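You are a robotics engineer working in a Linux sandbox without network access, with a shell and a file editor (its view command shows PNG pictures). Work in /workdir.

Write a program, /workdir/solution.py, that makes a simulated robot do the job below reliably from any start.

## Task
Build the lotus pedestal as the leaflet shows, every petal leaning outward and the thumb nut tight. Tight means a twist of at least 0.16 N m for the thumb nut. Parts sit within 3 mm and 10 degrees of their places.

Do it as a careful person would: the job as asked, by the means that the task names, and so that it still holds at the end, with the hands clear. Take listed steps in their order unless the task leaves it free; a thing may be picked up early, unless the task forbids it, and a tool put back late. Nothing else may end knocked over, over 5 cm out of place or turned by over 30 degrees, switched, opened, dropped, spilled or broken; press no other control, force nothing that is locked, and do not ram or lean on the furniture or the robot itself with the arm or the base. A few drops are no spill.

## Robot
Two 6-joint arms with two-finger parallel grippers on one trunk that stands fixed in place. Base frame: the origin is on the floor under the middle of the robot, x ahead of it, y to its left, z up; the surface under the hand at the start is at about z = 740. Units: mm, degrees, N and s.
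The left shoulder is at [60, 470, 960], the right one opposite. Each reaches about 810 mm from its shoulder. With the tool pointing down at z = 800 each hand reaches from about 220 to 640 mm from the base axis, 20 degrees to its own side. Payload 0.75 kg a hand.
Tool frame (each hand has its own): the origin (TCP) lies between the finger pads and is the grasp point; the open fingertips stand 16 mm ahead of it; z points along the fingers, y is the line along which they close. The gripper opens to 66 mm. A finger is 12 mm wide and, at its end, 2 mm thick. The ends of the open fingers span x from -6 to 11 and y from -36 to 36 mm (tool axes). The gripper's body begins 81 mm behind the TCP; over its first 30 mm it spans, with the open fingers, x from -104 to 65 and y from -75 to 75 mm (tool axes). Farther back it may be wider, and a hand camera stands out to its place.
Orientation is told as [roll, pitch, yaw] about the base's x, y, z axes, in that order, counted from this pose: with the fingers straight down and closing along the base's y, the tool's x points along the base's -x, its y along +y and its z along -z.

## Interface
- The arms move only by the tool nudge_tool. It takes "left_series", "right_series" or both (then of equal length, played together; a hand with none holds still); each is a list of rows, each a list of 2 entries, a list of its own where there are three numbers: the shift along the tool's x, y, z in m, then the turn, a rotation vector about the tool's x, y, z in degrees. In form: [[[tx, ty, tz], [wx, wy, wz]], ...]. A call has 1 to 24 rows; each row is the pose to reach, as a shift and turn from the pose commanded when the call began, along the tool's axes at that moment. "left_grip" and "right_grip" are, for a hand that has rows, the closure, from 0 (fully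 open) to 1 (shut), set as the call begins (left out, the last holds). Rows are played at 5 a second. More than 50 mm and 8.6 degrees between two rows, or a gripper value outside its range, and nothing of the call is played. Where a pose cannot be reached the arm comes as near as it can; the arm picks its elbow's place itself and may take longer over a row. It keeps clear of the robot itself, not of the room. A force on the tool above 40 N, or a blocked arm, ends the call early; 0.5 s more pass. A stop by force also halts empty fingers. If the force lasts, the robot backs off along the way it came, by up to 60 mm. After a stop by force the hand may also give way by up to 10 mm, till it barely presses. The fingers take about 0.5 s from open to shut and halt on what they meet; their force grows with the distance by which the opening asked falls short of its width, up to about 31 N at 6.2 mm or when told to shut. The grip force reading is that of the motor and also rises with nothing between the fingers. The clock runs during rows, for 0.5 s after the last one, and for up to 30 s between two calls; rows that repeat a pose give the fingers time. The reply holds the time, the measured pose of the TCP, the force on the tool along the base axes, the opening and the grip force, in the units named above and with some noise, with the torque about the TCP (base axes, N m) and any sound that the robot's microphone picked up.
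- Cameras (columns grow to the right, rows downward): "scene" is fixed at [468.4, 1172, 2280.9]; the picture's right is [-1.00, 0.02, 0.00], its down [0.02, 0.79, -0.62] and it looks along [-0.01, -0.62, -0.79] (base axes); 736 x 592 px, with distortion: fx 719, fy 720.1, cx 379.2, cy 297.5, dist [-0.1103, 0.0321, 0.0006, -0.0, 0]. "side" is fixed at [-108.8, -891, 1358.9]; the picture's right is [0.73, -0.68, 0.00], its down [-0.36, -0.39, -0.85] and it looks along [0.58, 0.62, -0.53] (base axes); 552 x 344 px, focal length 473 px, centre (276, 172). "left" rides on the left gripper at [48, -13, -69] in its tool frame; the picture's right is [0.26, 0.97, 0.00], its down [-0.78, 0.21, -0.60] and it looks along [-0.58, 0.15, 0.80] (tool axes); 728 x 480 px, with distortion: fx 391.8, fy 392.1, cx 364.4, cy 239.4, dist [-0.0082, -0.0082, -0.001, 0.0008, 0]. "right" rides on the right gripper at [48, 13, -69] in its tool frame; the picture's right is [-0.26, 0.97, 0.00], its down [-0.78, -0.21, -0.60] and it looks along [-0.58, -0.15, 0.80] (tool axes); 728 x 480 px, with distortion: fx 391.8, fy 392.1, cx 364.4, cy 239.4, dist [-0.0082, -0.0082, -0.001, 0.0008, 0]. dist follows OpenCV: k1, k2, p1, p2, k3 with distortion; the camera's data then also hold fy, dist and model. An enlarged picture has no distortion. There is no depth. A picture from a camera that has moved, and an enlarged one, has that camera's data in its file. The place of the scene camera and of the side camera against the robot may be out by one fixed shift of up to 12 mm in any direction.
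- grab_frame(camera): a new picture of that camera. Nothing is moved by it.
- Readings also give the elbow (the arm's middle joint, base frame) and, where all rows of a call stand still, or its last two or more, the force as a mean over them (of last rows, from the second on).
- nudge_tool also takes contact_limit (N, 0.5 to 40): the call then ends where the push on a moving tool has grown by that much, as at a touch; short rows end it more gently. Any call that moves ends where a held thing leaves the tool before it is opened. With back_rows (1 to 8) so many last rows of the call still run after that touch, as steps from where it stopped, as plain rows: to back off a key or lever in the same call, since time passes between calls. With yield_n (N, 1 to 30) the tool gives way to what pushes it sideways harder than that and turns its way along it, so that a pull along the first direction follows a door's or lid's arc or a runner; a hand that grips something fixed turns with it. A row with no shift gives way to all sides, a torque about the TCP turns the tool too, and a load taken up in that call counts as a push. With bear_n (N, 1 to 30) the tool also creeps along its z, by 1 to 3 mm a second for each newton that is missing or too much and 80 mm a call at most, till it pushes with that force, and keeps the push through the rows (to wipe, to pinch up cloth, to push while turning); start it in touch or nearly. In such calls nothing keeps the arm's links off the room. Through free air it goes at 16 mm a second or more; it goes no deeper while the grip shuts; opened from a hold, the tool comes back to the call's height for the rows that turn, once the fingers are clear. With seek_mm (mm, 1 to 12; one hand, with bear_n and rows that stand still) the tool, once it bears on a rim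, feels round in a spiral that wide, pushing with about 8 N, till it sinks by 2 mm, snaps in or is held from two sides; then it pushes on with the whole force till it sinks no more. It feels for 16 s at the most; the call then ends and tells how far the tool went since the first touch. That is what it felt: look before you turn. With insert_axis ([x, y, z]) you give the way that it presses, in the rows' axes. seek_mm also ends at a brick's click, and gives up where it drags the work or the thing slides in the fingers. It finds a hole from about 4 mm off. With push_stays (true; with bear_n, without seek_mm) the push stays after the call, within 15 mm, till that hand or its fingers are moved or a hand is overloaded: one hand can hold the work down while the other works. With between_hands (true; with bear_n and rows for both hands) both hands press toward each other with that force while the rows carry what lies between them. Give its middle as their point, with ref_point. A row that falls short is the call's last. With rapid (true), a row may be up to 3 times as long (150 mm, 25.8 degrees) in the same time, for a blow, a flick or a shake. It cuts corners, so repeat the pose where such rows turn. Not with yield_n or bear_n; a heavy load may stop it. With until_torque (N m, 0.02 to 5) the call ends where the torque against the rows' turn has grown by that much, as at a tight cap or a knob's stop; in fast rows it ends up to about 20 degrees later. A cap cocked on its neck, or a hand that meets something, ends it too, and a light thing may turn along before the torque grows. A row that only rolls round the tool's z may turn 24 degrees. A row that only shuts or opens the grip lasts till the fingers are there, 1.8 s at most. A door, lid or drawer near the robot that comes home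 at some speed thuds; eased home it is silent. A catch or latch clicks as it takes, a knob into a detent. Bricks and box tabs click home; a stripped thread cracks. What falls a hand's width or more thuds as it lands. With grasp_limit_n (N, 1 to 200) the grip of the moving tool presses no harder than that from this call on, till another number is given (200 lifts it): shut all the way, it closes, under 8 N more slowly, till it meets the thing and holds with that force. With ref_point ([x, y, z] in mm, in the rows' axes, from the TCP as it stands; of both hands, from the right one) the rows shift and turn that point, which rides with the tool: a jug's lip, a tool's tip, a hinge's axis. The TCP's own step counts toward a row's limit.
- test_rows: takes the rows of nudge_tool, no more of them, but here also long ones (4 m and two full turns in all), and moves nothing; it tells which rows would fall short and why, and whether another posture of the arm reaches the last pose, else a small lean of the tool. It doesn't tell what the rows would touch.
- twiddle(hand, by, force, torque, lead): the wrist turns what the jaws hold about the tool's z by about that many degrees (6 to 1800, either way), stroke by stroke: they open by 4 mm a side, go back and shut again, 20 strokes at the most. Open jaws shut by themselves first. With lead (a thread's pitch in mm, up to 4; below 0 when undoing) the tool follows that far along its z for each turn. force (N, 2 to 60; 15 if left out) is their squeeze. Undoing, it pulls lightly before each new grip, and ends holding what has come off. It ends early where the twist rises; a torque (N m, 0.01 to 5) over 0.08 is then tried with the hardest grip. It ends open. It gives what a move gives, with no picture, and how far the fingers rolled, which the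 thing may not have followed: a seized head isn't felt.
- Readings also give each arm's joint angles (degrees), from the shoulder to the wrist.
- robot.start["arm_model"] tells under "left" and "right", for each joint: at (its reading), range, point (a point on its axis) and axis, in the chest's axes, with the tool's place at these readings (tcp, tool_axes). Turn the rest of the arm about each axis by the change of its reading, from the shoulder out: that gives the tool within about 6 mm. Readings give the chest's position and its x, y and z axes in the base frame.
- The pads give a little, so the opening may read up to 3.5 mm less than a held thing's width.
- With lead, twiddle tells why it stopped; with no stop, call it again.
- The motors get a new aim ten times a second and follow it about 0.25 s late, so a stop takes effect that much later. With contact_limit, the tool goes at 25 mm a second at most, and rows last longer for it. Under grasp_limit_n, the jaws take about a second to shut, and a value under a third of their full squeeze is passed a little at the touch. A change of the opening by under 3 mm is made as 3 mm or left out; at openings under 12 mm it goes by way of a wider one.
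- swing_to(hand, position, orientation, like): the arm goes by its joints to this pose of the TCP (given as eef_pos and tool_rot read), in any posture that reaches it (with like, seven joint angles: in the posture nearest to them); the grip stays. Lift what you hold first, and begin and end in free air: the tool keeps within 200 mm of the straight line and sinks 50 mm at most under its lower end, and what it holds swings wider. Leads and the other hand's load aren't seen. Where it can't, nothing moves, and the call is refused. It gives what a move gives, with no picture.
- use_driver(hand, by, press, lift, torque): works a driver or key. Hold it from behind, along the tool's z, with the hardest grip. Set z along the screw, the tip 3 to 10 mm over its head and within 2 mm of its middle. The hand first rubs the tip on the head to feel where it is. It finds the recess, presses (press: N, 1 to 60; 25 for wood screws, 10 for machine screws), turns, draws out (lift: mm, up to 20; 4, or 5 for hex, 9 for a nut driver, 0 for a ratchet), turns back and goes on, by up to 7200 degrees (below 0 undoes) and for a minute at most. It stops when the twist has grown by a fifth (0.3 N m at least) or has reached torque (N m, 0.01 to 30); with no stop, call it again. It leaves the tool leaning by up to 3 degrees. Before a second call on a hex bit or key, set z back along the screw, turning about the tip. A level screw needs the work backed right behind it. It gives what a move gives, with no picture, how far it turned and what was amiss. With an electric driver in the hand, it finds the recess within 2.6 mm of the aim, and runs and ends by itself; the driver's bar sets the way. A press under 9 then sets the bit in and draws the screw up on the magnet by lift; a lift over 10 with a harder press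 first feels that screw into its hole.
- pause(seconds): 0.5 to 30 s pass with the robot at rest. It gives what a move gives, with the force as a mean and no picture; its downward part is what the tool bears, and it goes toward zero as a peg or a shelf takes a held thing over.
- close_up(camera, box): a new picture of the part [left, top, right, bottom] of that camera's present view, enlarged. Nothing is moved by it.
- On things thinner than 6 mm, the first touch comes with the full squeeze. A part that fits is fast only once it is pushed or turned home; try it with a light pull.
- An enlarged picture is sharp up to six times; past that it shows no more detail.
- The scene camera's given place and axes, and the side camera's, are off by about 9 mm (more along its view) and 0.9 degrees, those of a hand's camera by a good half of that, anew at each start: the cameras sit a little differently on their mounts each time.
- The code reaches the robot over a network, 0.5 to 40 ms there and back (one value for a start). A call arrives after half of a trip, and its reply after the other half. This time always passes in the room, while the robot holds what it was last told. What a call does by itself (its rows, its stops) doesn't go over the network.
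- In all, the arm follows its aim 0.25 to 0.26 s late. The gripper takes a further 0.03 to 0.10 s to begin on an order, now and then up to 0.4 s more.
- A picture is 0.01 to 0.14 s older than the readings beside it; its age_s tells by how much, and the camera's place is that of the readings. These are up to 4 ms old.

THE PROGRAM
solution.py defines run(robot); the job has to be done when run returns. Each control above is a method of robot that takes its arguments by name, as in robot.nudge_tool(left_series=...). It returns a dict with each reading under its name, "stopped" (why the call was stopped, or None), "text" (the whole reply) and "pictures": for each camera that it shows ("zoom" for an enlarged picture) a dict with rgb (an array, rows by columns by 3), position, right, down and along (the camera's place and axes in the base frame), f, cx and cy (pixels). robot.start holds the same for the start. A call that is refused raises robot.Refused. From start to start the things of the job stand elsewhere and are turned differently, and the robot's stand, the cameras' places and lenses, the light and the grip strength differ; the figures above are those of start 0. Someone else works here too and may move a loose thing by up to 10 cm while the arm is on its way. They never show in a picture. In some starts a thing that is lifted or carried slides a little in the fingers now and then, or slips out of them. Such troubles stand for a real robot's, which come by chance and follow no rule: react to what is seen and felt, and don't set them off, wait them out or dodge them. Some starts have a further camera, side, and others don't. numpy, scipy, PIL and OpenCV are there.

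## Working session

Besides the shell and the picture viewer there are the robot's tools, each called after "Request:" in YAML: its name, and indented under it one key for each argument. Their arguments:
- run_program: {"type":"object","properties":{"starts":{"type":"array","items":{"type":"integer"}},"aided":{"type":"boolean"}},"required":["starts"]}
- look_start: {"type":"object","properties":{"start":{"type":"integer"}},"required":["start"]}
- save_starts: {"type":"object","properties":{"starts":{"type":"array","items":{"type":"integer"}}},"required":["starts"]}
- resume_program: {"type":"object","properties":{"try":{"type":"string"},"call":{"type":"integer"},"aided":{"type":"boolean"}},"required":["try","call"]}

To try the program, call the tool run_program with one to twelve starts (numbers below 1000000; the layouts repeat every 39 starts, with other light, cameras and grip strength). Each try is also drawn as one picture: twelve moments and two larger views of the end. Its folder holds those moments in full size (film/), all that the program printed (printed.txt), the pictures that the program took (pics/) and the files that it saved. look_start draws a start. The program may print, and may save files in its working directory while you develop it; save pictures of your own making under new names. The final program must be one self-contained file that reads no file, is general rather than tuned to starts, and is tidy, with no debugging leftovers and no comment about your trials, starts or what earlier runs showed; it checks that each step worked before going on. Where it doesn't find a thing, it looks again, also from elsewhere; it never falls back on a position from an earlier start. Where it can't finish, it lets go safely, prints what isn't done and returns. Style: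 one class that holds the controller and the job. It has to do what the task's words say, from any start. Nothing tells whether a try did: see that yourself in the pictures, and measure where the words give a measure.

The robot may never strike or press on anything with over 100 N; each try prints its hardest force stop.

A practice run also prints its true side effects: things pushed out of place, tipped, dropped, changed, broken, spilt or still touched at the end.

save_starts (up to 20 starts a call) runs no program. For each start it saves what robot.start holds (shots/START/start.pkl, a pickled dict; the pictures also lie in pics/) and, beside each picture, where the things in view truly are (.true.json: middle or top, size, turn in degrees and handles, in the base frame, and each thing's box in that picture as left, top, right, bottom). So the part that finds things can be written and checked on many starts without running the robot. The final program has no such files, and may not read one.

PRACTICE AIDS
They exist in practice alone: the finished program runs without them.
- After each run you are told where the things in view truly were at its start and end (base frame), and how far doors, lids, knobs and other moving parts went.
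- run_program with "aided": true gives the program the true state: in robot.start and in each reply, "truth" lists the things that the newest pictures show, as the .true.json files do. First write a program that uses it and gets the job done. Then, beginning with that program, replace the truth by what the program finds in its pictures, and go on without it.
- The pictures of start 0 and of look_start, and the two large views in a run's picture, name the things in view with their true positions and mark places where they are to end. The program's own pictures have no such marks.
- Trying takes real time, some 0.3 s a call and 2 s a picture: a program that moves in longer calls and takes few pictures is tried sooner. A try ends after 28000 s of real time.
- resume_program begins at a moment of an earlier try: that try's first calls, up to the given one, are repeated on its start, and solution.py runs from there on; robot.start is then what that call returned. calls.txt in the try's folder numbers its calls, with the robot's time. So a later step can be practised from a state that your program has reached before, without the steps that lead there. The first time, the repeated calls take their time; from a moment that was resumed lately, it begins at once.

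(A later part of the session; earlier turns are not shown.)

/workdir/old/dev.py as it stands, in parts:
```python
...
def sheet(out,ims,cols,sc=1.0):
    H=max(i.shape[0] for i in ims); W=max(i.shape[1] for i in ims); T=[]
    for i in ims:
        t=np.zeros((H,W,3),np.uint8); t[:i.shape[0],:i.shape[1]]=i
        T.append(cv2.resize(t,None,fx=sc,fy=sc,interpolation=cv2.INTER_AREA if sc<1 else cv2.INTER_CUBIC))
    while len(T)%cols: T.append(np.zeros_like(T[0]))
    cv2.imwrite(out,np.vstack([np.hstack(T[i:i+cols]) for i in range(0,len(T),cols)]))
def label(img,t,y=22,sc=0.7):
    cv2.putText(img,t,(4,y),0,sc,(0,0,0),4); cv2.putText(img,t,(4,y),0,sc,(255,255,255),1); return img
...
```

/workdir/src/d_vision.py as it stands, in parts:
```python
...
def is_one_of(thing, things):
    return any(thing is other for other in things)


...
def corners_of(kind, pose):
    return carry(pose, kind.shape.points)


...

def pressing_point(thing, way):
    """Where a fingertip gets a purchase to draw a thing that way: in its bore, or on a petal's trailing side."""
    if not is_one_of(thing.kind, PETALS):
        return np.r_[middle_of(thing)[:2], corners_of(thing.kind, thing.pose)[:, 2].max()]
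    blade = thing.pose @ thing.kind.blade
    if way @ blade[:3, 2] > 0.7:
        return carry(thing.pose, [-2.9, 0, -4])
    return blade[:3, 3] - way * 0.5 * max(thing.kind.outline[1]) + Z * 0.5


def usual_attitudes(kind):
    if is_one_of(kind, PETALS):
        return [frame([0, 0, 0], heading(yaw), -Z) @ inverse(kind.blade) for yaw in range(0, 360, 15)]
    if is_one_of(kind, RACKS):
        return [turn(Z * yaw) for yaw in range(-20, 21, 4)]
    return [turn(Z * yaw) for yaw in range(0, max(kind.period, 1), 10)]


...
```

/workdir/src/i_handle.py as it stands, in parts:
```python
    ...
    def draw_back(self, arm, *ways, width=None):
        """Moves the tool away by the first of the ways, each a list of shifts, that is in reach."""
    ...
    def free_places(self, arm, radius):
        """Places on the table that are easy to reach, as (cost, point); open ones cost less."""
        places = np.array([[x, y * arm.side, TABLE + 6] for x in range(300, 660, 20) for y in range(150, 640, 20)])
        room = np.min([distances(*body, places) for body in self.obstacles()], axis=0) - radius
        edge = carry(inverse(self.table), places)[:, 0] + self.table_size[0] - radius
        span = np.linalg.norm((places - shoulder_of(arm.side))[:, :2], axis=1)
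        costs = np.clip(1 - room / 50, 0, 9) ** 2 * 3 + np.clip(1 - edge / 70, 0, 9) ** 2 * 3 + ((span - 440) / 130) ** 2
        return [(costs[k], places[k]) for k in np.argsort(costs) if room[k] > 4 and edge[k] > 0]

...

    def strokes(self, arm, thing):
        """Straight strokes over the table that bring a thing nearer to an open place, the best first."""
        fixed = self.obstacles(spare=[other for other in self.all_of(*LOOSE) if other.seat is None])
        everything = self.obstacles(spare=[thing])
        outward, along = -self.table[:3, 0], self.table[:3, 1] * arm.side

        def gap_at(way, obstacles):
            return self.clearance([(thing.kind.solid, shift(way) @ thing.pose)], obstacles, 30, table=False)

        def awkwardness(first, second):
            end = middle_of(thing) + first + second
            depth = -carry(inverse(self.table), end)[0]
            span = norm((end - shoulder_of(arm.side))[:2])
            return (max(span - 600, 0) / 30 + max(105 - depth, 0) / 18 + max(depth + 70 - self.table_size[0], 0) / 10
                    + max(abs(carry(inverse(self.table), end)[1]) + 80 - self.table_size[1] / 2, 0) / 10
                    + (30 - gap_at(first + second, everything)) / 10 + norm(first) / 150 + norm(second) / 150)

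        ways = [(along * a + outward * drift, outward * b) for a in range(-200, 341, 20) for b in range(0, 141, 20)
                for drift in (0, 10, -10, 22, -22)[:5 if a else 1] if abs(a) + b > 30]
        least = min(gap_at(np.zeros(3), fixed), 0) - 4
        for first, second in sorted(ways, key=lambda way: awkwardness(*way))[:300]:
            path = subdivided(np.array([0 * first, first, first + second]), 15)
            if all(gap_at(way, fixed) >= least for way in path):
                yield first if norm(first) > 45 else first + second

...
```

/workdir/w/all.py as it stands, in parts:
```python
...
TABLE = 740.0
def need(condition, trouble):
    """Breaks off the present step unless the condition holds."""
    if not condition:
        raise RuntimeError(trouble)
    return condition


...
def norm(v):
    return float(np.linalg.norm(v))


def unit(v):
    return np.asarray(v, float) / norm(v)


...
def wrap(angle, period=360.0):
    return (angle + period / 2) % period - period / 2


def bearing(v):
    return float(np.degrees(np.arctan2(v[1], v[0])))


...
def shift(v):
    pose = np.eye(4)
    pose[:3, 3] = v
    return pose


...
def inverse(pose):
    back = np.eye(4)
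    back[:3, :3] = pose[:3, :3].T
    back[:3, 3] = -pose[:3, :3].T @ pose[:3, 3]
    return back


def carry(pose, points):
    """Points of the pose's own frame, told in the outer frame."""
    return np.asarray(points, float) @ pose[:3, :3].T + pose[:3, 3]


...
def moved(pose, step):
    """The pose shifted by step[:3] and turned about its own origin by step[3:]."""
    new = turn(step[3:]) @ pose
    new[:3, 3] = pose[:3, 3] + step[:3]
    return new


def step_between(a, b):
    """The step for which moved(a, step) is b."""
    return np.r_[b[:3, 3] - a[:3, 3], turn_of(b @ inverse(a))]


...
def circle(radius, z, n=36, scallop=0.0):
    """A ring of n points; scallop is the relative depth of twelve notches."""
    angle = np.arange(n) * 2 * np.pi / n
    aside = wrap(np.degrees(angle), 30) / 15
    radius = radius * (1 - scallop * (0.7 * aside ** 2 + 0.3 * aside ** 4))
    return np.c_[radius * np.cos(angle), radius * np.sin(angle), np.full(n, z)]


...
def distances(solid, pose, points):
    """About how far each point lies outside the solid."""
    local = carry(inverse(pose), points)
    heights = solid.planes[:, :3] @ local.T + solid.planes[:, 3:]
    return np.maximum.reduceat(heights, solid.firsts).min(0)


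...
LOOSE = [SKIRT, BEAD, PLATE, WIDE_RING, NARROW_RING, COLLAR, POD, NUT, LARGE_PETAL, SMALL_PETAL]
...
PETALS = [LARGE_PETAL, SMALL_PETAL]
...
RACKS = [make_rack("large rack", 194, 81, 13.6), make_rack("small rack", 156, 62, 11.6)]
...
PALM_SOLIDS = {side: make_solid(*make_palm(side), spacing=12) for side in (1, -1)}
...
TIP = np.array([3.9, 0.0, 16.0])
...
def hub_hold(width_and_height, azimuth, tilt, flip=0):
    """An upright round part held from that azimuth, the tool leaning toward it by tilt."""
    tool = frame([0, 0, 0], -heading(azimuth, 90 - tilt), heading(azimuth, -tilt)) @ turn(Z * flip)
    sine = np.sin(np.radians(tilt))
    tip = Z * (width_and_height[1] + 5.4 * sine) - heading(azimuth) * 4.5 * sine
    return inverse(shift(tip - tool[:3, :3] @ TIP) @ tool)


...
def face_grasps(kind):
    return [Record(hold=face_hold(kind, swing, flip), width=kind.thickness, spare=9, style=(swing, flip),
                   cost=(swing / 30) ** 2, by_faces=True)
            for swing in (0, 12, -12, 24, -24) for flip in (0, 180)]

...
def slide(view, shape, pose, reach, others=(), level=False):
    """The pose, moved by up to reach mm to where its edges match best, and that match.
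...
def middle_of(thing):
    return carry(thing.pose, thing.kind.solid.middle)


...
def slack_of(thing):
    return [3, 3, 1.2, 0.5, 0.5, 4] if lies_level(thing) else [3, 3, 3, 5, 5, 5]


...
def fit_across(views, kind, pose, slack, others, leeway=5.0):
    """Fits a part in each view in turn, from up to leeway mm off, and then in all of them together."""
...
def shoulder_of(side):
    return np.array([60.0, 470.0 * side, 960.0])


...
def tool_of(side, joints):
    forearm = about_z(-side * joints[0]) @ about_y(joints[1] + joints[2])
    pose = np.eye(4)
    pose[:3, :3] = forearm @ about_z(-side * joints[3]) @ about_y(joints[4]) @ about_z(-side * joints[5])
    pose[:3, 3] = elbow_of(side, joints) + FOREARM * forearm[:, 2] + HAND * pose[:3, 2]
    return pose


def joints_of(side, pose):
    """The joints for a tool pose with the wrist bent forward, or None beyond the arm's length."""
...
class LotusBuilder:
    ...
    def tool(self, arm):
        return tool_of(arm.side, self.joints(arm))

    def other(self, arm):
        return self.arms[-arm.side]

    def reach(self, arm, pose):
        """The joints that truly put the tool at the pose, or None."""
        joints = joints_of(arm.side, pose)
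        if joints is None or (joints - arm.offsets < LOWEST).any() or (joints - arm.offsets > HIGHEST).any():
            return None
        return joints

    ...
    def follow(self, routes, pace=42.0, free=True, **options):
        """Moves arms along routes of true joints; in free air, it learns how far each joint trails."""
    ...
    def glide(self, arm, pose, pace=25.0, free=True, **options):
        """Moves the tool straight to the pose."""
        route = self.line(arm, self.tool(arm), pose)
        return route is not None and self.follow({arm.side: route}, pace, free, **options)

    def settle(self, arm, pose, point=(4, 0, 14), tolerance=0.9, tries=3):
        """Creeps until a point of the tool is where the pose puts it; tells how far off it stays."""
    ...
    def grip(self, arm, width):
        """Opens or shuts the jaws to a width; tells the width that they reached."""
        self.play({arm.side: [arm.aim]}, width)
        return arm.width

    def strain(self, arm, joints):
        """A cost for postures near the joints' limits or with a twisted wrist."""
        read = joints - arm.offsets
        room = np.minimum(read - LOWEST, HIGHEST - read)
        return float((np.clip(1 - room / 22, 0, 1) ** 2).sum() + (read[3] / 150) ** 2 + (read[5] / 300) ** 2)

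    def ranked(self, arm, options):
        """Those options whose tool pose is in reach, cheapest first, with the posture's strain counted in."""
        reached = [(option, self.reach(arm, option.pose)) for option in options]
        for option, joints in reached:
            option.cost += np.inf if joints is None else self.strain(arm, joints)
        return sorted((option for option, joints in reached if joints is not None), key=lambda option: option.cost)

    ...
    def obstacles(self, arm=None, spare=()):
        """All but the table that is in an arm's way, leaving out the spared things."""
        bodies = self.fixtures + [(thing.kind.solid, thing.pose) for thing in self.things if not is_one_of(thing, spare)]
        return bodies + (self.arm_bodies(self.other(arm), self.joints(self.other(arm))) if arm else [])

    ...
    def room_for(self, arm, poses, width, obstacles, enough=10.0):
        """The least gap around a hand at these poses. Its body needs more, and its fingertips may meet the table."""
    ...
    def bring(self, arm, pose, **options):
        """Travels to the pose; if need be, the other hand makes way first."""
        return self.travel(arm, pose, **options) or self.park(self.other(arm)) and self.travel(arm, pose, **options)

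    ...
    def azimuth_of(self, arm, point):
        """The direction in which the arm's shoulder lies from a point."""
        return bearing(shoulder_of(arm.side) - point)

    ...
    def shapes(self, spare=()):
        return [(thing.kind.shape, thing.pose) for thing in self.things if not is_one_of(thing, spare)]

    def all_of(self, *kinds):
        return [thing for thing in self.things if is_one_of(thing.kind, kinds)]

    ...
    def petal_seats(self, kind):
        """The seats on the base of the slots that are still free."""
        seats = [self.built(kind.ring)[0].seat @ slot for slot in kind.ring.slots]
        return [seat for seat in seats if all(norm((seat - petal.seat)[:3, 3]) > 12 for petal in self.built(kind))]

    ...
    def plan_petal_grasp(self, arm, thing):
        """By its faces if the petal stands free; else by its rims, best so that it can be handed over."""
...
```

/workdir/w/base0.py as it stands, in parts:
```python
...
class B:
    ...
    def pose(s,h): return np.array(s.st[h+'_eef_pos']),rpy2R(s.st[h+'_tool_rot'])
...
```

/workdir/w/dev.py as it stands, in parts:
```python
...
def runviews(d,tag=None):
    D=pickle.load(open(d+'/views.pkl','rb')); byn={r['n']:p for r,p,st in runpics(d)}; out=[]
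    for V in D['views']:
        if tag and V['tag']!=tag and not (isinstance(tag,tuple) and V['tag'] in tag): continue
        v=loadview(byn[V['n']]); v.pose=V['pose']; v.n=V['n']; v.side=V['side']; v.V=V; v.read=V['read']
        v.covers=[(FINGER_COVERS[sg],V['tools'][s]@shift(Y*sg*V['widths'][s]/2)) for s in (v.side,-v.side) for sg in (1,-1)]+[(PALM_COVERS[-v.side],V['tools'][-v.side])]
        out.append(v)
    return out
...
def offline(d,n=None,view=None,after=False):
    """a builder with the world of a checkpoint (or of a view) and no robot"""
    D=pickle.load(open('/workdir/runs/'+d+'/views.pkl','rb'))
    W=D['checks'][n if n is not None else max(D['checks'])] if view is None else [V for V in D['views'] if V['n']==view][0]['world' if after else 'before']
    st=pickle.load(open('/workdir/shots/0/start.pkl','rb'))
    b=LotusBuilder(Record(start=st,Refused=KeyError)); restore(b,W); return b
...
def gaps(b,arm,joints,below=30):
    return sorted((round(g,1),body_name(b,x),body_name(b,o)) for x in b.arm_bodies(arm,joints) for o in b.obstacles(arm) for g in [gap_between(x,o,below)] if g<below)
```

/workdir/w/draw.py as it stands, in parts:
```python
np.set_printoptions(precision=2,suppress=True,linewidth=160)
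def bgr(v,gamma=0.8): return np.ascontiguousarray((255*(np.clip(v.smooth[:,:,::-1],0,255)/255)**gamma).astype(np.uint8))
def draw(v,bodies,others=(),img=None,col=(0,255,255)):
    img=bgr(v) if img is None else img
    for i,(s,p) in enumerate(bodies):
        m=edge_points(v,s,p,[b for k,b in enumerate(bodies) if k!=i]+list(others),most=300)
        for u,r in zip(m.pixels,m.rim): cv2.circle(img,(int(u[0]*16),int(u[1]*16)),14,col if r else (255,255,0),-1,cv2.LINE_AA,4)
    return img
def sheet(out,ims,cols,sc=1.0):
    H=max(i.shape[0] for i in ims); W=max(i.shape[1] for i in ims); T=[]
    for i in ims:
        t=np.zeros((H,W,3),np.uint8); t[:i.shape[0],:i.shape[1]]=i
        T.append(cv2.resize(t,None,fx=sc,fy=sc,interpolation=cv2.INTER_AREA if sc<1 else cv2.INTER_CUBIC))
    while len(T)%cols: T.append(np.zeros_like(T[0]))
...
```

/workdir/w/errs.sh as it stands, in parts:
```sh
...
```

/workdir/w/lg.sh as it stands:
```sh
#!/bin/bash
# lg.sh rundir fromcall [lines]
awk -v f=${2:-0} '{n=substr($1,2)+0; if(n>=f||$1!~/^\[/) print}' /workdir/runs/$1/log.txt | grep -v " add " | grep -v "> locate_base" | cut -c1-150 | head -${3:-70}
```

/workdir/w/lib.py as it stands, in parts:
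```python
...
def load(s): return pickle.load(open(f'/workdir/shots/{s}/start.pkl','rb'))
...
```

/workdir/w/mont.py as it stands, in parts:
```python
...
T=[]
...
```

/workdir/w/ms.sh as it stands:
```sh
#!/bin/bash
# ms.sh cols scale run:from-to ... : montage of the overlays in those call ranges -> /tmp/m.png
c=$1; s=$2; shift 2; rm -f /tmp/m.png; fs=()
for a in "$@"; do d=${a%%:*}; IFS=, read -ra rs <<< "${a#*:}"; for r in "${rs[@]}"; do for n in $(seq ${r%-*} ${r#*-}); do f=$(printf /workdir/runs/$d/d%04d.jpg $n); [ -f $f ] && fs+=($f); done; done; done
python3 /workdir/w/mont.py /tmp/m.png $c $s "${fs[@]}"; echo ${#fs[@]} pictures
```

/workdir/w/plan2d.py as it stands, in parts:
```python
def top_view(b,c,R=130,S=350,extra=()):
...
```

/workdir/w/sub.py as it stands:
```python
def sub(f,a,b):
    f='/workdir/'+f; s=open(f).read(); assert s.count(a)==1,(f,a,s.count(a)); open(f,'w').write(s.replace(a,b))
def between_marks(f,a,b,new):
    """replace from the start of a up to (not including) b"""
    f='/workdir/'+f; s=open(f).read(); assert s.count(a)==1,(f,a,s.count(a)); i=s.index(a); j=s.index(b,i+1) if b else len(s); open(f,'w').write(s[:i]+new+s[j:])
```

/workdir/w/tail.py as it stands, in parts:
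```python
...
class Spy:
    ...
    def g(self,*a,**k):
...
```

View /tmp/m.png

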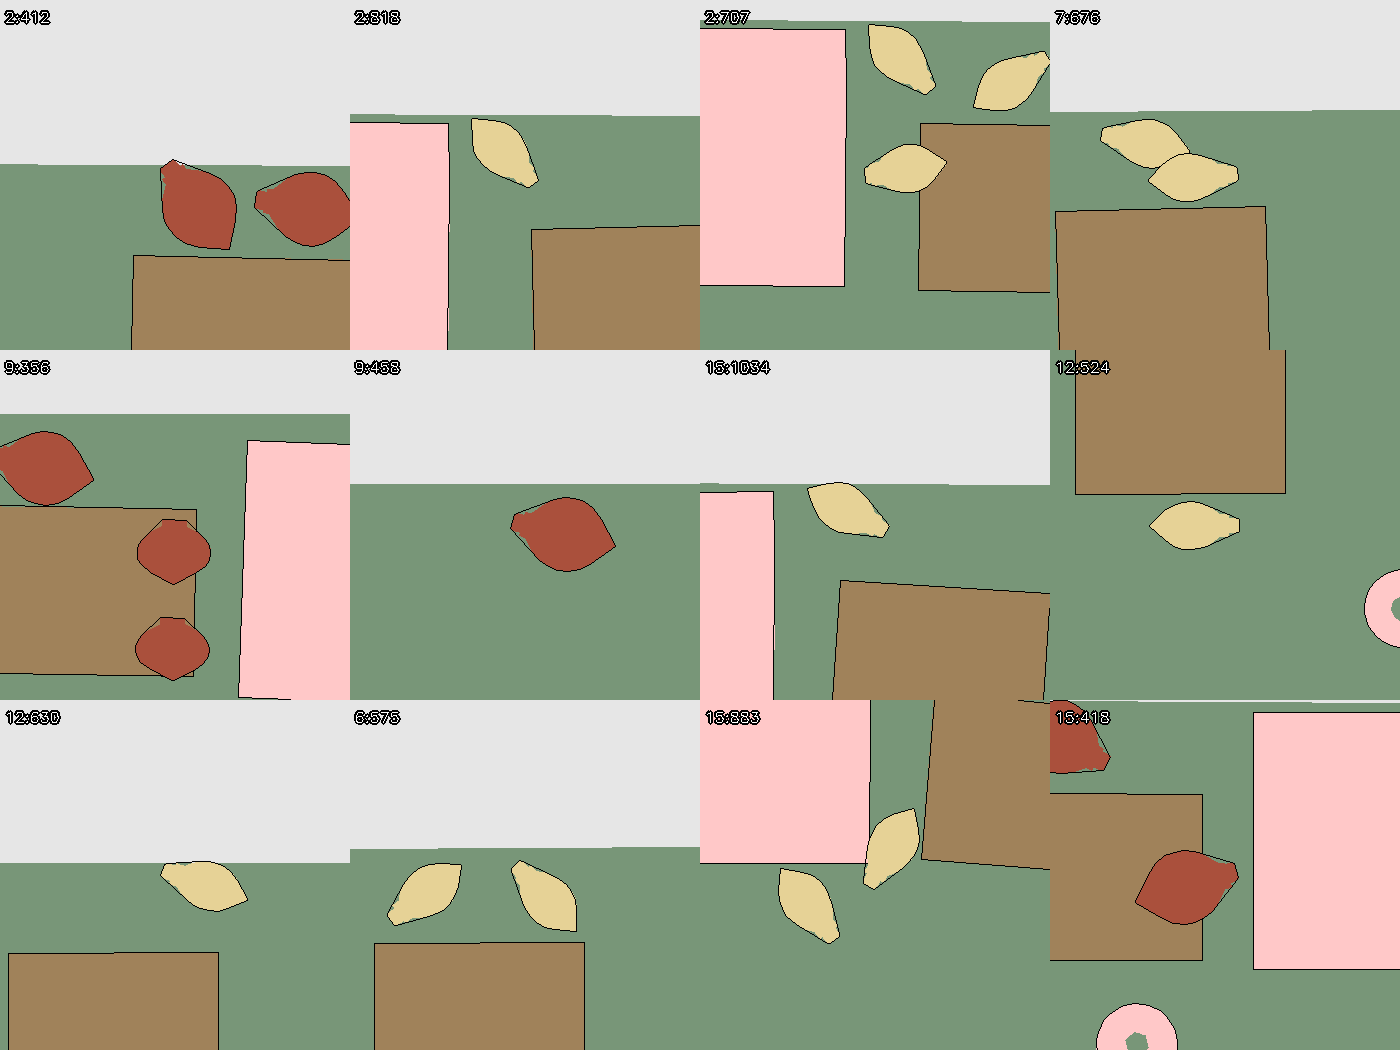

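```bash
cd /workdir; bash w/lg.sh 024_start2 424 14 | cut -c1-140; bash w/lg.sh 024_start15 506 8 | cut -c1-140; cat > /tmp/e7.py <<'E'
exec(open('/workdir/w/dev.py').read()); exec(open('/workdir/w/plan2d.py').read())
for d,a,c in (('024_start2',432,438),('024_start15',508,513)):
    D=pickle.load(open('/workdir/runs/'+d+'/views.pkl','rb')); n=max(V['n'] for V in D['views'] if V['n']<=a); b=offline(d,view=n,after=True); print('table',b.table[:3,3],b.table_size)
    for e in pickle.load(open('/workdir/runs/'+d+'/log.pkl','rb')):
        if a<=e['n']<=c and 'aim' in e:
            T=tool_of(1,e['read'][1]+b.arms[1].offsets); print(e['n'],e['tag'],carry(T,TIP),T[:3,2],T[:3,1],e['left_width'],[l for l in e['text'].split('\n') if 'sound' in l or 'heard' in l])
E
python3 /tmp/e7.py; python3 - <<'E'
import json
t=json.load(open('/workdir/shots/2/pics/000_scene.true.json'))
t=t['things'] if isinstance(t,dict) else t
print([ (x['name'],x.get('middle') or x.get('top'),x.get('size')) for x in t if 'tab' in x['name'] or 'rack' in x['name']])
E
```

```text
[424 666s]  plan_petal_grasp left -> {width=54.79 style=(15,28,0) cost=3.32 opening=66 room=10.00}
[424 666s]  > take left large petal@[684.8 365.3 747.2] {width=54.79 style=(15,28,0) cost=3.32 opening=66 room=10.00}
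[427 669s]   settle left -> 0.79
[429 670s]   settle left -> 1.52
[430 672s]   grip left -> 53.00
[432 673s]   measure_load left -> 0.81 [-1.8 -0.1 1.8 -1.0 -2.5 0.0]
[432 673s] > hand_over left
[432 673s]  meeting left -> None
[432 673s]  > lay_down left
[436 686s]   SOUND heard: thud, thud
[436 686s]   grip left -> 66.00
[437 688s]   SOUND heard: thud
[437 688s] > fetch large petal
[437 688s]  > inspect left large petal@[465.1 601.0 749.1]
[506 807s]   grip left -> 53.60
[508 809s]   measure_load left -> 0.80 [-0.8 -2.1 -0.2 -4.2 -1.3 0.9]
[508 809s] > hand_over left
[508 809s]  meeting left -> None
[508 809s]  > lay_down left
[512 822s]   SOUND heard: thud, thud
[512 822s]   grip left -> 66.00
[513 824s]   SOUND heard: thud, thud
table [692.69 -93.09 740.  ] (np.float64(443.96177634310567), np.float64(1374.157037212683))
434 lay_down [459.74 627.38 781.38] [-0.03 -0.5  -0.86] [-1.    0.08 -0.01] 53.0 []
435 lay_down [459.74 628.55 745.8 ] [-0.03 -0.5  -0.86] [-1.    0.08 -0.02] 53.0 []
436 lay_down [459.62 628.44 745.83] [-0.03 -0.5  -0.86] [-1.    0.08 -0.02] 66.0 ['heard: thud, thud']
437 lay_down [461.14 657.86 792.73] [-0.03 -0.5  -0.87] [-1.    0.08 -0.01] 66.0 ['heard: thud']
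438 inspect [439.47 625.71 845.51] [ 0.17 -0.27 -0.95] [-0.88  0.4  -0.27] 66.0 []
table [693.84 -91.57 740.  ] (np.float64(444.78759339647024), np.float64(1374.59573305479))
510 lay_down [481.71 602.5  785.13] [-0.05 -0.49 -0.87] [-0.97  0.21 -0.06] 53.3 []
511 lay_down [481.26 604.35 748.97] [-0.05 -0.49 -0.87] [-0.98  0.21 -0.06] 53.3 []
512 lay_down [481.37 604.46 748.98] [-0.05 -0.49 -0.87] [-0.98  0.21 -0.06] 66.0 ['heard: thud, thud']
513 lay_down [484.9  633.86 797.47] [-0.05 -0.49 -0.87] [-0.98  0.21 -0.06] 66.0 ['heard: thud, thud']
[]
```

```bash
cd /workdir; bash w/errs.sh 024_start5 900; bash w/errs.sh 024_start0 900; bash w/errs.sh 024_start7 700; grep -h "> arrange_base\|> shift_base" runs/024_start5/log.txt | cut -c1-100 | head -12; grep -h "isn't where it was" -B1 runs/024_start0/log.txt runs/024_start7/log.txt | grep "> take" | cut -c1-120 | head
```

```text
== 024_start5
103 inspect ribbed bead isn't where it was x2; 293 take LP isn't where it was; 302 (right hand): arm was blocked; 321 (left hand): held thing left tool; 321 take LP slipped; 341 fetch no slot can be brought within reach x7; 395 SKIP LP; 409 > lay_down left x4; 483 take grip on narrow petal ring failed
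== 024_start0
247 insert LP missed its slot x5; 498 insert no slot is within reach x3; 502 SKIP LP; 502 > lay_down right; 595 insert SP missed its slot; 603 insert base isn't where it was x5; 873 take SP isn't where it was x6; 945 take grip on seed pod failed; 949 inspect seed pod isn't where it was; 1064 (right hand): torque grew by amount asked
== 024_start7
100 take ribbed bead isn't where it was x3; 243 insert LP missed its slot; 316 take LP isn't where it was; 340 insert no slot is within reach x6; 350 SKIP LP; 350 > lay_down right; 445 insert SP missed its slot; 471 > lay_down right; 641 insert SP missed its slot; 676 > drag x3; 705 inspect SP isn't where it was; 707 > drag; 716 inspect SP isn't where it was; 718 > drag; 738 (right hand): held thing left tool; 738 SOUND heard: thud; 741 hand_over SP slipped; 741 SKIP SP; 786 set_on_stud thumb nut isn't seen in jaws; 848 (right hand): torque grew by amount asked x2
[200 374s] > arrange_base
[202 376s]  > shift_base right [423.5 19.4 740.0 0.0 0.0 9.5]
[293 507s]  > arrange_base 110
[295 510s]   > shift_base right [495.1 -221.3 740.0 0.0 0.0 119.8]
[321 563s]  > arrange_base -25
[324 568s]   > shift_base right [492.8 -214.1 740.0 0.0 0.0 95.4]
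[335 584s]  > arrange_base 0
[338 585s]  > arrange_base 0
[341 587s]  > arrange_base 0
[344 588s]  > arrange_base 0
[347 589s]  > arrange_base 0
[350 590s]  > arrange_base 0
[871 1270s]  > take right small petal@[612.8 -332.0 756.3] {width=5.13 style=(12,0) cost=0.56 opening=23.13 room=6.32}
[877 1283s]  > take right small petal@[613.2 -331.8 756.4] {width=5.13 style=(12,0) cost=0.52 opening=23.13 room=6.81}
[883 1299s]  > take right small petal@[613.0 -331.8 756.4] {width=5.13 style=(12,0) cost=0.60 opening=23.13 room=5.94}
[889 1312s]  > take right small petal@[613.3 -331.7 756.5] {width=5.13 style=(12,0) cost=0.61 opening=23.13 room=5.92}
[895 1326s]  > take right small petal@[613.1 -331.9 755.7] {width=5.13 style=(12,0) cost=0.56 opening=23.13 room=6.27}
[901 1340s]  > take right small petal@[613.4 -331.6 756.4] {width=5.13 style=(12,0) cost=0.62 opening=23.13 room=5.85}
[98 197s]  > take left ribbed bead@[432.9 285.6 741.4] {width=53 style=(45,0) cost=1.54 opening=66 room=9.46}
[104 210s]  > take left ribbed bead@[431.1 286.1 741.7] {width=53 style=(45,0) cost=1.55 opening=66 room=10.00}
[110 223s]  > take left ribbed bead@[430.9 286.0 742.5] {width=53 style=(45,0) cost=1.54 opening=66 room=10.00}
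[314 517s]  > take left large petal@[530.4 272.1 759.6] {width=6.43 style=(-12,180) cost=0.62 opening=24.43 room=6.05}
```

```bash
cd /workdir; bash w/ms.sh 4 0.5 024_start0:873,603,601,949 024_start7:100,316 024_start2:941 024_start5:101-103,293,338; bash w/lg.sh 024_start5 335 6 | cut -c1-100;  bash w/lg.sh 024_start7 333 8 | cut -c1-100; bash w/lg.sh 024_start0 484 14 | grep -v "true_view\|settle"| cut -c1-100
```

```text
11 pictures
[335 584s]  > arrange_base 0
[338 585s]  > arrange_base 0
[341 587s]  !! fetch RuntimeError('no slot can be brought within reach')
[341 587s] > fetch large petal
[341 587s]  > arrange_base 0
[344 588s]  > arrange_base 0
[333 548s]  settle right -> 0.88
[334 549s]  grip right -> 5.50
[335 550s]  grip left -> 64.50
[337 552s]  grip left -> 64.50
[338 552s]  measure_load right -> 0.88 [0.4 -2.5 -1.9 1.4 0.1 0.9]
[338 552s] > insert right
[340 554s]  !! insert RuntimeError('no slot is within reach')
[340 554s] > insert right
[494 712s]  peck right -> None
[495 712s]  measure_load right -> 0.65 [-0.0 1.8 -0.1 0.2 -1.2 -0.1]
[496 714s]  !! insert RuntimeError('the large petal missed its slot')
[496 714s] > insert right
[498 719s]  !! insert RuntimeError('no slot is within reach')
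[498 719s] > insert right
[500 720s]  !! insert RuntimeError('no slot is within reach')
```

View /tmp/m.png

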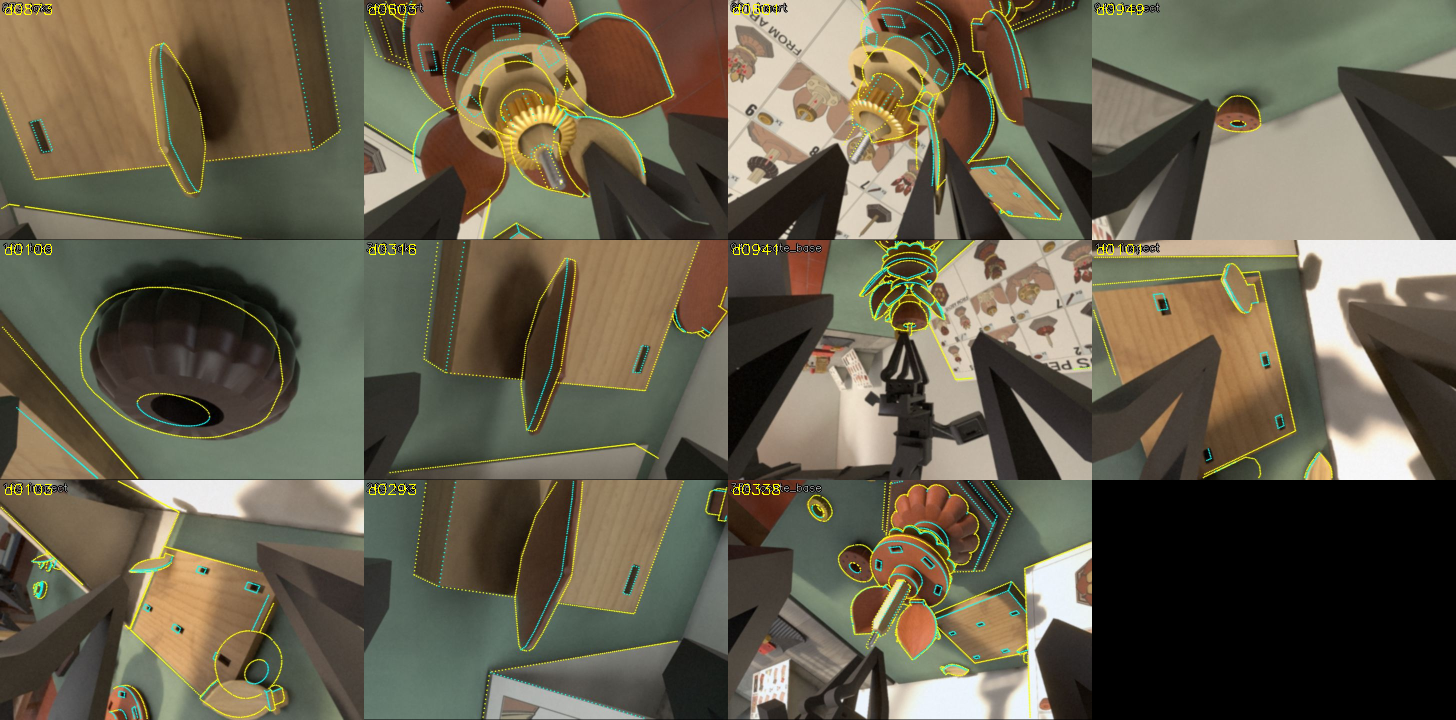

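```bash
cd /workdir; bash w/lg.sh 024_start0 585 22 | grep -v "settle"| cut -c1-100; cat > /tmp/e8.py <<'E'
exec(open('/workdir/w/dev.py').read())
import re
for d in ('024_start7','024_start0','024_start6'):
    n=int(re.search(r'\[(\d+) [^\n]*no slot is within',open('/workdir/runs/'+d+'/log.txt').read())[1]); b=offline(d,view=n,after=True)
    arm=[x for x in b.arms.values() if x.load][0]; kind=arm.load.kind; print(d,n,arm.name,'base',b.base.pose[:3,3],'dev from nominal',[ (g.style,np.round(step_between(g.hold,arm.load.hold),0)) for g in face_grasps(kind) if norm(step_between(g.hold,arm.load.hold)[3:])<9])
    for seat in b.petal_seats(kind):
        aside = wrap(bearing((b.base.pose @ seat)[:2, 0]) - b.azimuth_of(arm, b.base.pose[:3, 3])); P=b.base.pose@seat@inverse(arm.load.hold); q=joints_of(arm.side,shift(Z*34)@P)
        print('  aside',round(aside),'q',q if q is None else np.round(q),'strain',q is not None and round(b.strain(arm,q),1),'room',b.room_for(arm,[P],20,b.obstacles()), q is not None and abs(aside)<70 and gaps(b,arm,joints_of(arm.side,P),6)[:2])
for d,ns in (('024_start0',(873,)),('024_start7',(100,106,316)),('024_start5',(293,))):
    for v in runviews('/workdir/runs/'+d,'take'):
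        if v.n in ns:
            b=offline(d,view=v.n); c=b.tool(b.arms[v.side])@shift(Z*60); t=min(b.all_of(*LOOSE),key=lambda t:norm(middle_of(t)-c[:3,3]))
            f=fit_across([v],t.kind,t.pose,slack_of(t),b.shapes([t])); g=fit_across([v],Record(shape=t.kind.shape,tint=None),t.pose,slack_of(t),b.shapes([t]))
            P,_=slide(v,t.kind.shape,t.pose,8,level=True); h=fit_across([v],t.kind,P,slack_of(t),b.shapes([t]))
            print(d,v.n,t.kind.name,[(round(x.support,2),np.round(step_between(t.pose,x.pose),1)) for x in (f,g,h)])
E
python3 /tmp/e8.py; bash w/ms.sh 3 0.6 024_start0:586-598
```

```text
[588 828s]  true_view view586 -> 0.65
[588 828s]  true_view view588 -> 0.65
[588 828s]  true_view view586 -> 0.76
[588 828s]  true_view view588 -> 0.76
[588 828s]  measure_load left -> 0.77 [0.3 -3.3 0.5 4.1 0.2 -0.2]
[592 833s]  peck left -> [0.0 0.0 0.0]
[593 834s]  lower left -> -0.65
[594 834s]  true_view view594 -> 0.65
[594 834s]  measure_load left -> 0.81 [0.0 -4.5 -0.0 1.2 -2.5 14.3]
[595 836s]  !! insert RuntimeError('the small petal missed its slot')
[595 836s] > insert left
[603 846s]  true_view view601 -> 0.29
[603 846s]  true_view view603 -> 0.45
[603 846s]  !! insert RuntimeError("the base isn't where it was")
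[603 846s] > insert left
[612 860s]  true_view view609 -> 0.22
[612 860s]  true_view view612 -> 0.16
[612 860s]  !! insert RuntimeError("the base isn't where it was")
[612 860s] > insert left
[622 878s]  true_view view619 -> 0.19
[622 878s]  true_view view622 -> 0.16
024_start7 340 right base [350.7  -22.66 740.  ] dev from nominal [((0, 180), array([ 0., -3., -2.,  1.,  0.,  1.]))]
  aside -87 q [  75.   45.   55.  -32.   91. -163.] strain 0.7 room 10.0 False
  aside 93 q [ 39.  52.  42.  32.  98. -20.] strain 0.1 room 10.0 False
  aside 153 q None strain False room -inf False
  aside -147 q None strain False room -inf False
024_start0 498 right base [398.31 -56.33 740.  ] dev from nominal [((24, 180), array([ 1.,  2., -3.,  1.,  0., -2.]))]
  aside 32 q [ 48.  10. 117. -11.  14.  73.] strain 0.7 room -inf [(-5.9, 'load', 'wide petal ring')]
  aside 92 q [ 31.  32.  80.  44.  62. -34.] strain 0.1 room 10.0 False
  aside -28 q [ 70.  26.  91. -44.  67. 165.] strain 1.3 room -inf [(-5.9, 'load', 'wide petal ring'), (3.6, 'load', 'large petal')]
024_start6 283 right base [430.26 -61.61 740.  ] dev from nominal [((0, 180), array([ 1.,  0., -1.,  0.,  0.,  3.]))]
  aside 100 q None strain False room -inf False
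  aside 160 q None strain False room -inf False
  aside -140 q None strain False room -inf False
  aside -80 q [  66.   44.   56.  -32.   86. -171.] strain 1.3 room 10.0 False
024_start0 873 small petal [(0.24, array([0., 0., 0., 0., 0., 0.])), (0.46, array([-0.7,  3.2,  1.4,  2.9,  0.3,  4.7])), (0.45, array([ 0.6,  1.4,  0. ,  0. ,  0. , -0. ]))]
024_start7 100 ribbed bead [(0.46, array([-3.3,  0.8,  0.1, -0.4, -0.4, -0.8])), (0.83, array([-3.6, -0.9,  0.2,  0.7, -0.5, -1.6])), (0.48, array([-3.2,  1.2,  0.1, -0.7, -0.2, -2.1]))]
024_start7 106 ribbed bead [(0.46, array([-0.8,  0.9, -0.1, -0.3,  0.5, -1.2])), (0.81, array([-1.6, -1.3,  0. ,  0.8, -0.3, -0.3])), (0.46, array([-1.2,  0.3,  0.1, -0.5, -0. ,  0.2]))]
024_start7 316 large petal [(0.49, array([ 0.5, -0.7,  1.1,  0.7, -0. ,  0.1])), (0.56, array([ 0.2,  0.2,  1.7,  0.9, -0.2,  0.6])), (0.49, array([ 0.8, -0.6,  0.9,  0.4, -0.1,  0.1]))]
024_start5 293 large petal [(0.5, array([-0.1,  0.6,  0.9, -0.9, -0.9,  0.1])), (0.58, array([-0. ,  0.8,  0.8, -0.8, -0.9,  0.3])), (0.5, array([-0.2,  0.6,  1. , -0.9, -0.9,  0.1]))]
4 pictures
```

View /tmp/m.png

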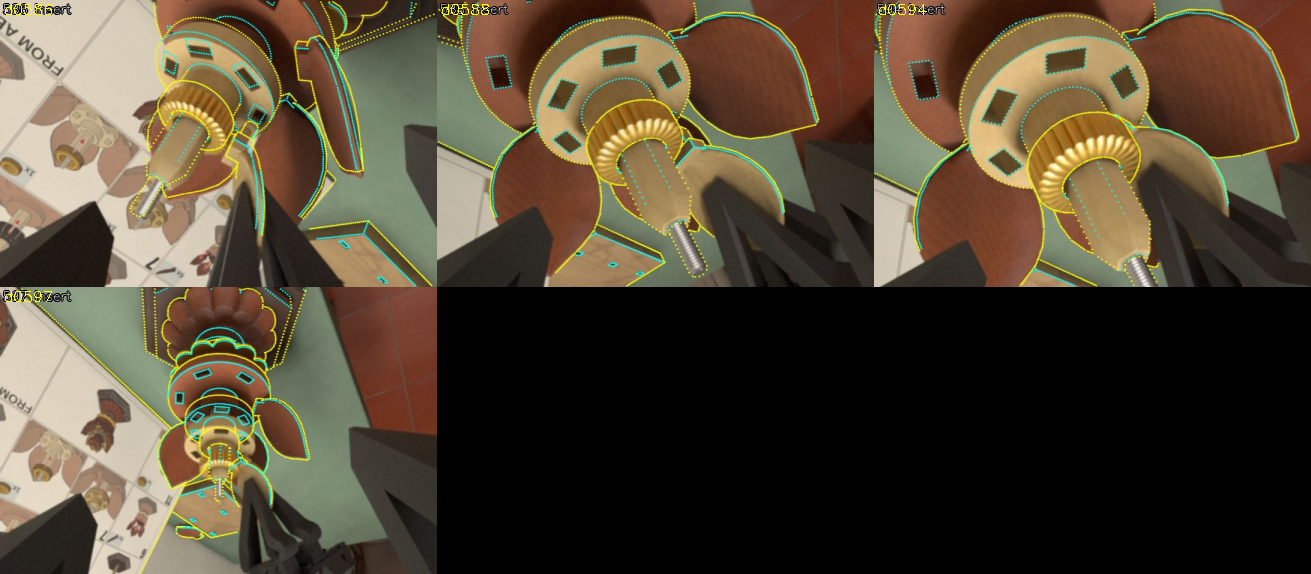

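```bash
cd /workdir; cat > /tmp/p.py <<'E'
exec(open('/workdir/w/sub.py').read())
between_marks('src/d_vision.py',"def pressing_point(","def usual_attitudes(","")
open('/workdir/src/d_zpush.py','w').write('''# ---------------------------------------------------------------- pushing things about
# Places in the plane are complex numbers here, and angles are in radians.

PUSHER, PUSH_STEP = 6.0, 4.0


def flat(points):
    return np.asarray(points) @ [1, 1j, 0]


def room_map(obstacles, origin):
    """A function that tells the gap to the obstacles for tables of places about the origin, at its height."""
    ticks = np.arange(-110, 111) * 3.0
    cells = origin + np.dstack([*np.meshgrid(ticks, ticks), np.zeros((221, 221))]).reshape(-1, 3)
    gaps = np.min([distances(*body, cells) for body in obstacles], axis=0).reshape(221, 221).astype(np.float32)

    def room(places):
        index = np.ascontiguousarray((places - flat(origin)) / 3 + 110 + 110j, np.complex64)
        return cv2.remap(gaps, index[..., None].view(np.float32), None, cv2.INTER_LINEAR, None, cv2.BORDER_REPLICATE)
    return room


def give_way(middle, spin, point, normal, force, depth):
    """Where flat things end up when a force drives a point of theirs that deep along the normal."""
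    lever = point - middle
    twist = (lever.conj() * force).imag / 16 ** 2
    amount = np.maximum(depth, 0) / np.maximum(((force + 1j * lever * twist) * normal.conj()).real, 0.5)
    return middle + amount * force, spin + amount * twist


def pushed(thing, room, tips, friction):
    """How a thing slides and turns before fingertips that pass through each row of places, and how hard it jams."""
    start, inward = flat(middle_of(thing)), np.exp(2j * np.pi * np.arange(36) / 36)[None]
    corners = flat(corners_of(thing.kind, thing.pose)) - start
    outline = corners[(corners[:, None] * inward.conj()).real.argmin(0)][None]
    middle, spin = np.full((len(tips), 1), start), np.zeros((len(tips), 1))
    ways, stages = tips[:, 1:2] - tips[:, :1], []
    slack = min(room(start + outline).min(), 0)
    for tip in tips.T[:, :, None]:
        for _ in range(3):
            turning = np.exp(1j * spin)
            depths = PUSHER + ((tip - middle - outline * turning) * (inward * turning).conj()).real
            normal = inward[0, depths.argmin(1)][:, None] * turning
            force = normal * np.exp(1j * np.clip(np.angle(ways / normal), -friction, friction))
            middle, spin = give_way(middle, spin, tip + PUSHER * normal, normal, force, depths.min(1, keepdims=True))
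            rim = middle + outline * np.exp(1j * spin)
            point = np.take_along_axis(rim, room(rim).argmin(1)[:, None], 1)
            normal = np.exp(1j * np.angle(sum(room(point + way) * way for way in (1, -1, 1j, -1j))))
            jam = slack - room(point)
            middle, spin = give_way(middle, spin, point, normal, normal, jam)
        stages.append((middle[:, 0], spin[:, 0], jam[:, 0]))
    middles, spins, jams = np.array(stages).transpose(1, 2, 0)
    return middles, spins.real, np.maximum.accumulate(jams.real, axis=1)


def ease_of_grip(thing, middles, spins, low, high, shoulder):
    """Roughly the gap that a hand has to grip a thing so moved, from maps of room for fingertips and palm."""
    petal = is_one_of(thing.kind, PETALS)
    half = (max(thing.kind.outline[1]) if petal else thing.kind.grip[0] / 2) + 4
    ease = -np.inf
    for skew in (0, 0.45, -0.45) if petal else np.arange(6) * np.pi / 6:
        across = np.exp(1j * (np.angle(flat(thing.pose[:3, 1])) + spins + skew))
        for lean in across * np.array([0.6j, -0.6j, 0])[:, None, None]:
            gaps = [low(middles + lean * 15 + across * half * sign) for sign in (1, -1)]
            gaps += [(high(middles + lean * 85 + across * 75 * sign) - 22) / 2 for sign in (1, -1)]
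            gaps += [(high(middles + lean * 200) - 45) / 3, (585 - abs(middles + lean * 200 - flat(shoulder))) / 3]
            ease = np.maximum(ease, np.minimum(np.min(gaps, axis=0), 20) - 5 * (petal and skew != 0))
    return ease


''')
between_marks('src/i_handle.py',"    def strokes(",None,'''    def edge_room(self, points):
        """How far points on the table lie from its front and side edges."""
        local = carry(inverse(self.table), points)
        return np.minimum(local[..., 0] + self.table_size[0], self.table_size[1] / 2 - np.abs(local[..., 1]))

    def strokes(self, arm, thing):
        """Straight strokes of the fingertips that would leave a thing easier to grip, the best first."""
        level = corners_of(thing.kind, thing.pose)[:, 2].min()
        level = TABLE + (level > TABLE + 13) * RACKS[0].height
        origin = np.r_[middle_of(thing)[:2], level + 8]
        lower = [other for other in self.all_of(*RACKS) if level > TABLE]
        loose = [other for other in self.all_of(*LOOSE) if other.seat is None]
        fixed, low = (room_map(self.obstacles(spare=lower + spare), origin) for spare in (loose, [thing]))
        high = room_map(self.obstacles(spare=self.all_of(*RACKS) + loose), origin + Z * 70)
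        ways = np.exp(2j * np.pi * (np.arange(24) + 0.37 * thing.failures) / 24)[:, None]
        corners = (flat(corners_of(thing.kind, thing.pose)) - flat(origin)) / ways
        asides = np.linspace(corners.imag.min(1), corners.imag.max(1), 13).T[..., None]
        beside = np.abs(corners.imag[:, None] - asides) < PUSHER + 5
        starts = np.where(beside, corners.real[:, None], 0).min(2, keepdims=True) - PUSHER - 5 + 1j * asides
        tips = (flat(origin) + (starts + PUSH_STEP * np.arange(46)) * ways[..., None]).reshape(-1, 46)
        worth = 0
        for friction, miss in ((0.3, 2j), (0.7, -2j)):
            middles, spins, jams = pushed(thing, fixed, tips + miss * np.repeat(ways, 13, 0), friction)
            near_edge = 90 - self.edge_room(np.dstack([middles.real, middles.imag, middles.real * 0]))
            worth += (ease_of_grip(thing, middles, spins, low, high, shoulder_of(arm.side))
                      - 4 * np.maximum(jams - 1, 0) - np.maximum(near_edge, 0) / 3) / 2
        worth -= np.arange(46) / 8 + 99 * (np.minimum.accumulate(fixed(tips), axis=1) < 5) + 99 * (low(tips[:, :1]) < 8)
        worth[np.abs(middles - middles[:, :1]) + 25 * np.abs(spins) < 14] = -99
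        ends = worth.argmax(1)
        for k in np.argsort(-worth.max(1))[:(worth.max(1) > -50).sum()]:
            path = tips[k, :ends[k] + 1]
            yield Record(path=np.c_[path.real, path.imag, np.full(len(path), level + 1.5)],
                         change=np.r_[(middles[k, ends[k]] - flat(origin)).real, (middles[k, ends[k]] - flat(origin)).imag,
                                      0, 0, 0, np.degrees(spins[k, ends[k]])])

    def plan_push(self, arm, thing):
        """The best stroke that the shut fingertips can make, with the tool's poses along it; or None."""
        obstacles = self.obstacles(arm)
        fixed = self.obstacles(arm, [other for other in self.all_of(*LOOSE) if other.seat is None])
        toward = self.azimuth_of(arm, middle_of(thing))
        styles = [Record(cost=(tilt / 40) ** 2 + abs(aside) / 60 + abs(roll) / 60,
                         hold=hub_hold((0, 0), toward + aside, tilt, flip + roll))
                  for tilt in (10, 22, 31, 38, 45) for aside in range(-60, 61, 20) for flip in (0, 180)
                  for roll in (0, 25, -25)]
        for style in styles:
            style.pose = shift(middle_of(thing)) @ inverse(style.hold)
        styles = self.ranked(arm, styles)
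        tall = [body for body in fixed if body[0].radius > 150]
        for stroke in self.strokes(arm, thing):
            spots = np.linspace(stroke.path[0], stroke.path[-1], 2 + len(stroke.path) // 4)
            palms = np.array([carry(inverse(style.hold), PALM_SOLIDS[arm.side].dots[::4]) for style in styles])
            gaps = np.min([distances(*body, (palms + spot).reshape(-1, 3)).reshape(len(styles), -1).min(1)
                           for body in tall for spot in spots[[0, -1]]], axis=0)
            for style in [style for style, gap in zip(styles, gaps) if gap > 7][:12]:
                stroke.poses = [shift(spot) @ inverse(style.hold) for spot in spots]
                descent = [stroke.poses[0] @ shift(-Z * back) for back in (0, 12, 40)]
                if self.room_for(arm, descent, 0, obstacles) > 1 and self.room_for(arm, stroke.poses, 0, fixed) > 1:
                    return stroke
        return None

    def push(self, arm, thing, stroke):
        """Pushes a thing over the table with the shut fingertips."""
        first, last = stroke.poses[0], stroke.poses[-1]
        need(self.bring(arm, first @ shift(-Z * 40), width=0), f"no way to the {thing.kind.name}")
        self.glide(arm, first @ shift(-Z * 13))
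        self.settle(arm, first @ shift(-Z * 13), tolerance=1.5, tries=2)
        self.glide(arm, first, 9, free=False)
        self.follow({arm.side: [self.reach(arm, shift(-Z * 1.5) @ pose) for pose in stroke.poses
                                if self.reach(arm, shift(-Z * 1.5) @ pose) is not None]}, 8, False)
        back = unit(first[:3, 3] - last[:3, 3]) * 5
        self.draw_back(arm, [back, back - last[:3, 2] * 55], [back, back - last[:3, 2] * 30])
        middle = shift(middle_of(thing))
        thing.pose = moved(middle, stroke.change) @ inverse(middle) @ thing.pose

''')
sub('src/i_handle.py',"""        edge = carry(inverse(self.table), places)[:, 0] + self.table_size[0] - radius
""","""        edge = self.edge_room(places) - radius
""")
sub('src/i_handle.py',"room[k] > 4 and edge[k] > 0]","room[k] > 4 and edge[k] > 25]")
sub('src/i_handle.py',"np.clip(1 - edge / 70, 0, 9) ** 2 * 3","np.clip(1 - edge / 90, 0, 9) ** 2 * 5")
E
python3 /tmp/p.py; cat > /tmp/e6.py <<'E'
exec(open('/workdir/w/dev.py').read()); exec(open('/workdir/w/plan2d.py').read())
ims=[]
for s,n,c in ((2,412,(663,432)),(2,818,(647,-361)),(2,707,(577,-326)),(7,676,(651,-383)),(9,356,(667,221)),(9,356,(719,349)),(15,1034,(662,-379)),(12,524,(485,-366)),(12,630,(690,-379)),(6,575,(777,-367)),(15,883,(487,-308)),(15,418,(566,140))):
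    b=offline(f'024_start{s}',view=n,after=True); t=min(b.all_of(*PETALS),key=lambda t:norm(t.pose[:2,3]-c)); arm=b.arms[1 if c[1]>0 else -1]
    extra=[]; P0=t.pose; txt=''
    for k in range(3):
        t0=time.time(); st=b.plan_push(arm,t); dt=time.time()-t0
        if st is None: txt+=' none'; break
        m=shift(middle_of(t)); t.pose=moved(m,st.change)@inverse(m)@t.pose; t.failures+=1
        h=cv2.convexHull(corners_of(t.kind,t.pose)[:,:2].astype(np.float32))[:,0]; col=[(255,0,0),(0,0,255),(0,255,255)][k]; extra+=[(st.path,col),(np.r_[h,h[:1]],col),(circle(6,0,9)+st.path[0],col)]
        g=b.plan_petal_grasp(arm,t); txt+=f' {dt:.1f}s {g and g.style}'
        if g and abs(g.style[0])<=30: break
    t.pose=P0; print(s,n,txt)
    ims.append(label(top_view(b,c,extra=extra),f'{s}:{n}',sc=.5))
sheet('/tmp/m.png',ims,4)
E
rm -f /tmp/m.png; python3 /tmp/e6.py
```

```text
2 412  1.0s (0, 28, 0)
2 818  1.0s None 0.9s None 1.0s None
2 707  1.0s (30, 40, 0)
7 676  1.1s None 0.9s None 0.8s None
9 356  none
9 356  1.1s (30, 28, 0)
15 1034  1.1s None 1.7s None 1.9s None
12 524  1.0s (0, 0, 180)
12 630  1.0s (-15, 28, 0)
6 575  1.7s (57, 40, 180) none
15 883  1.2s (30, 15, 0)
15 418  1.0s (-15, 28, 180)
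```

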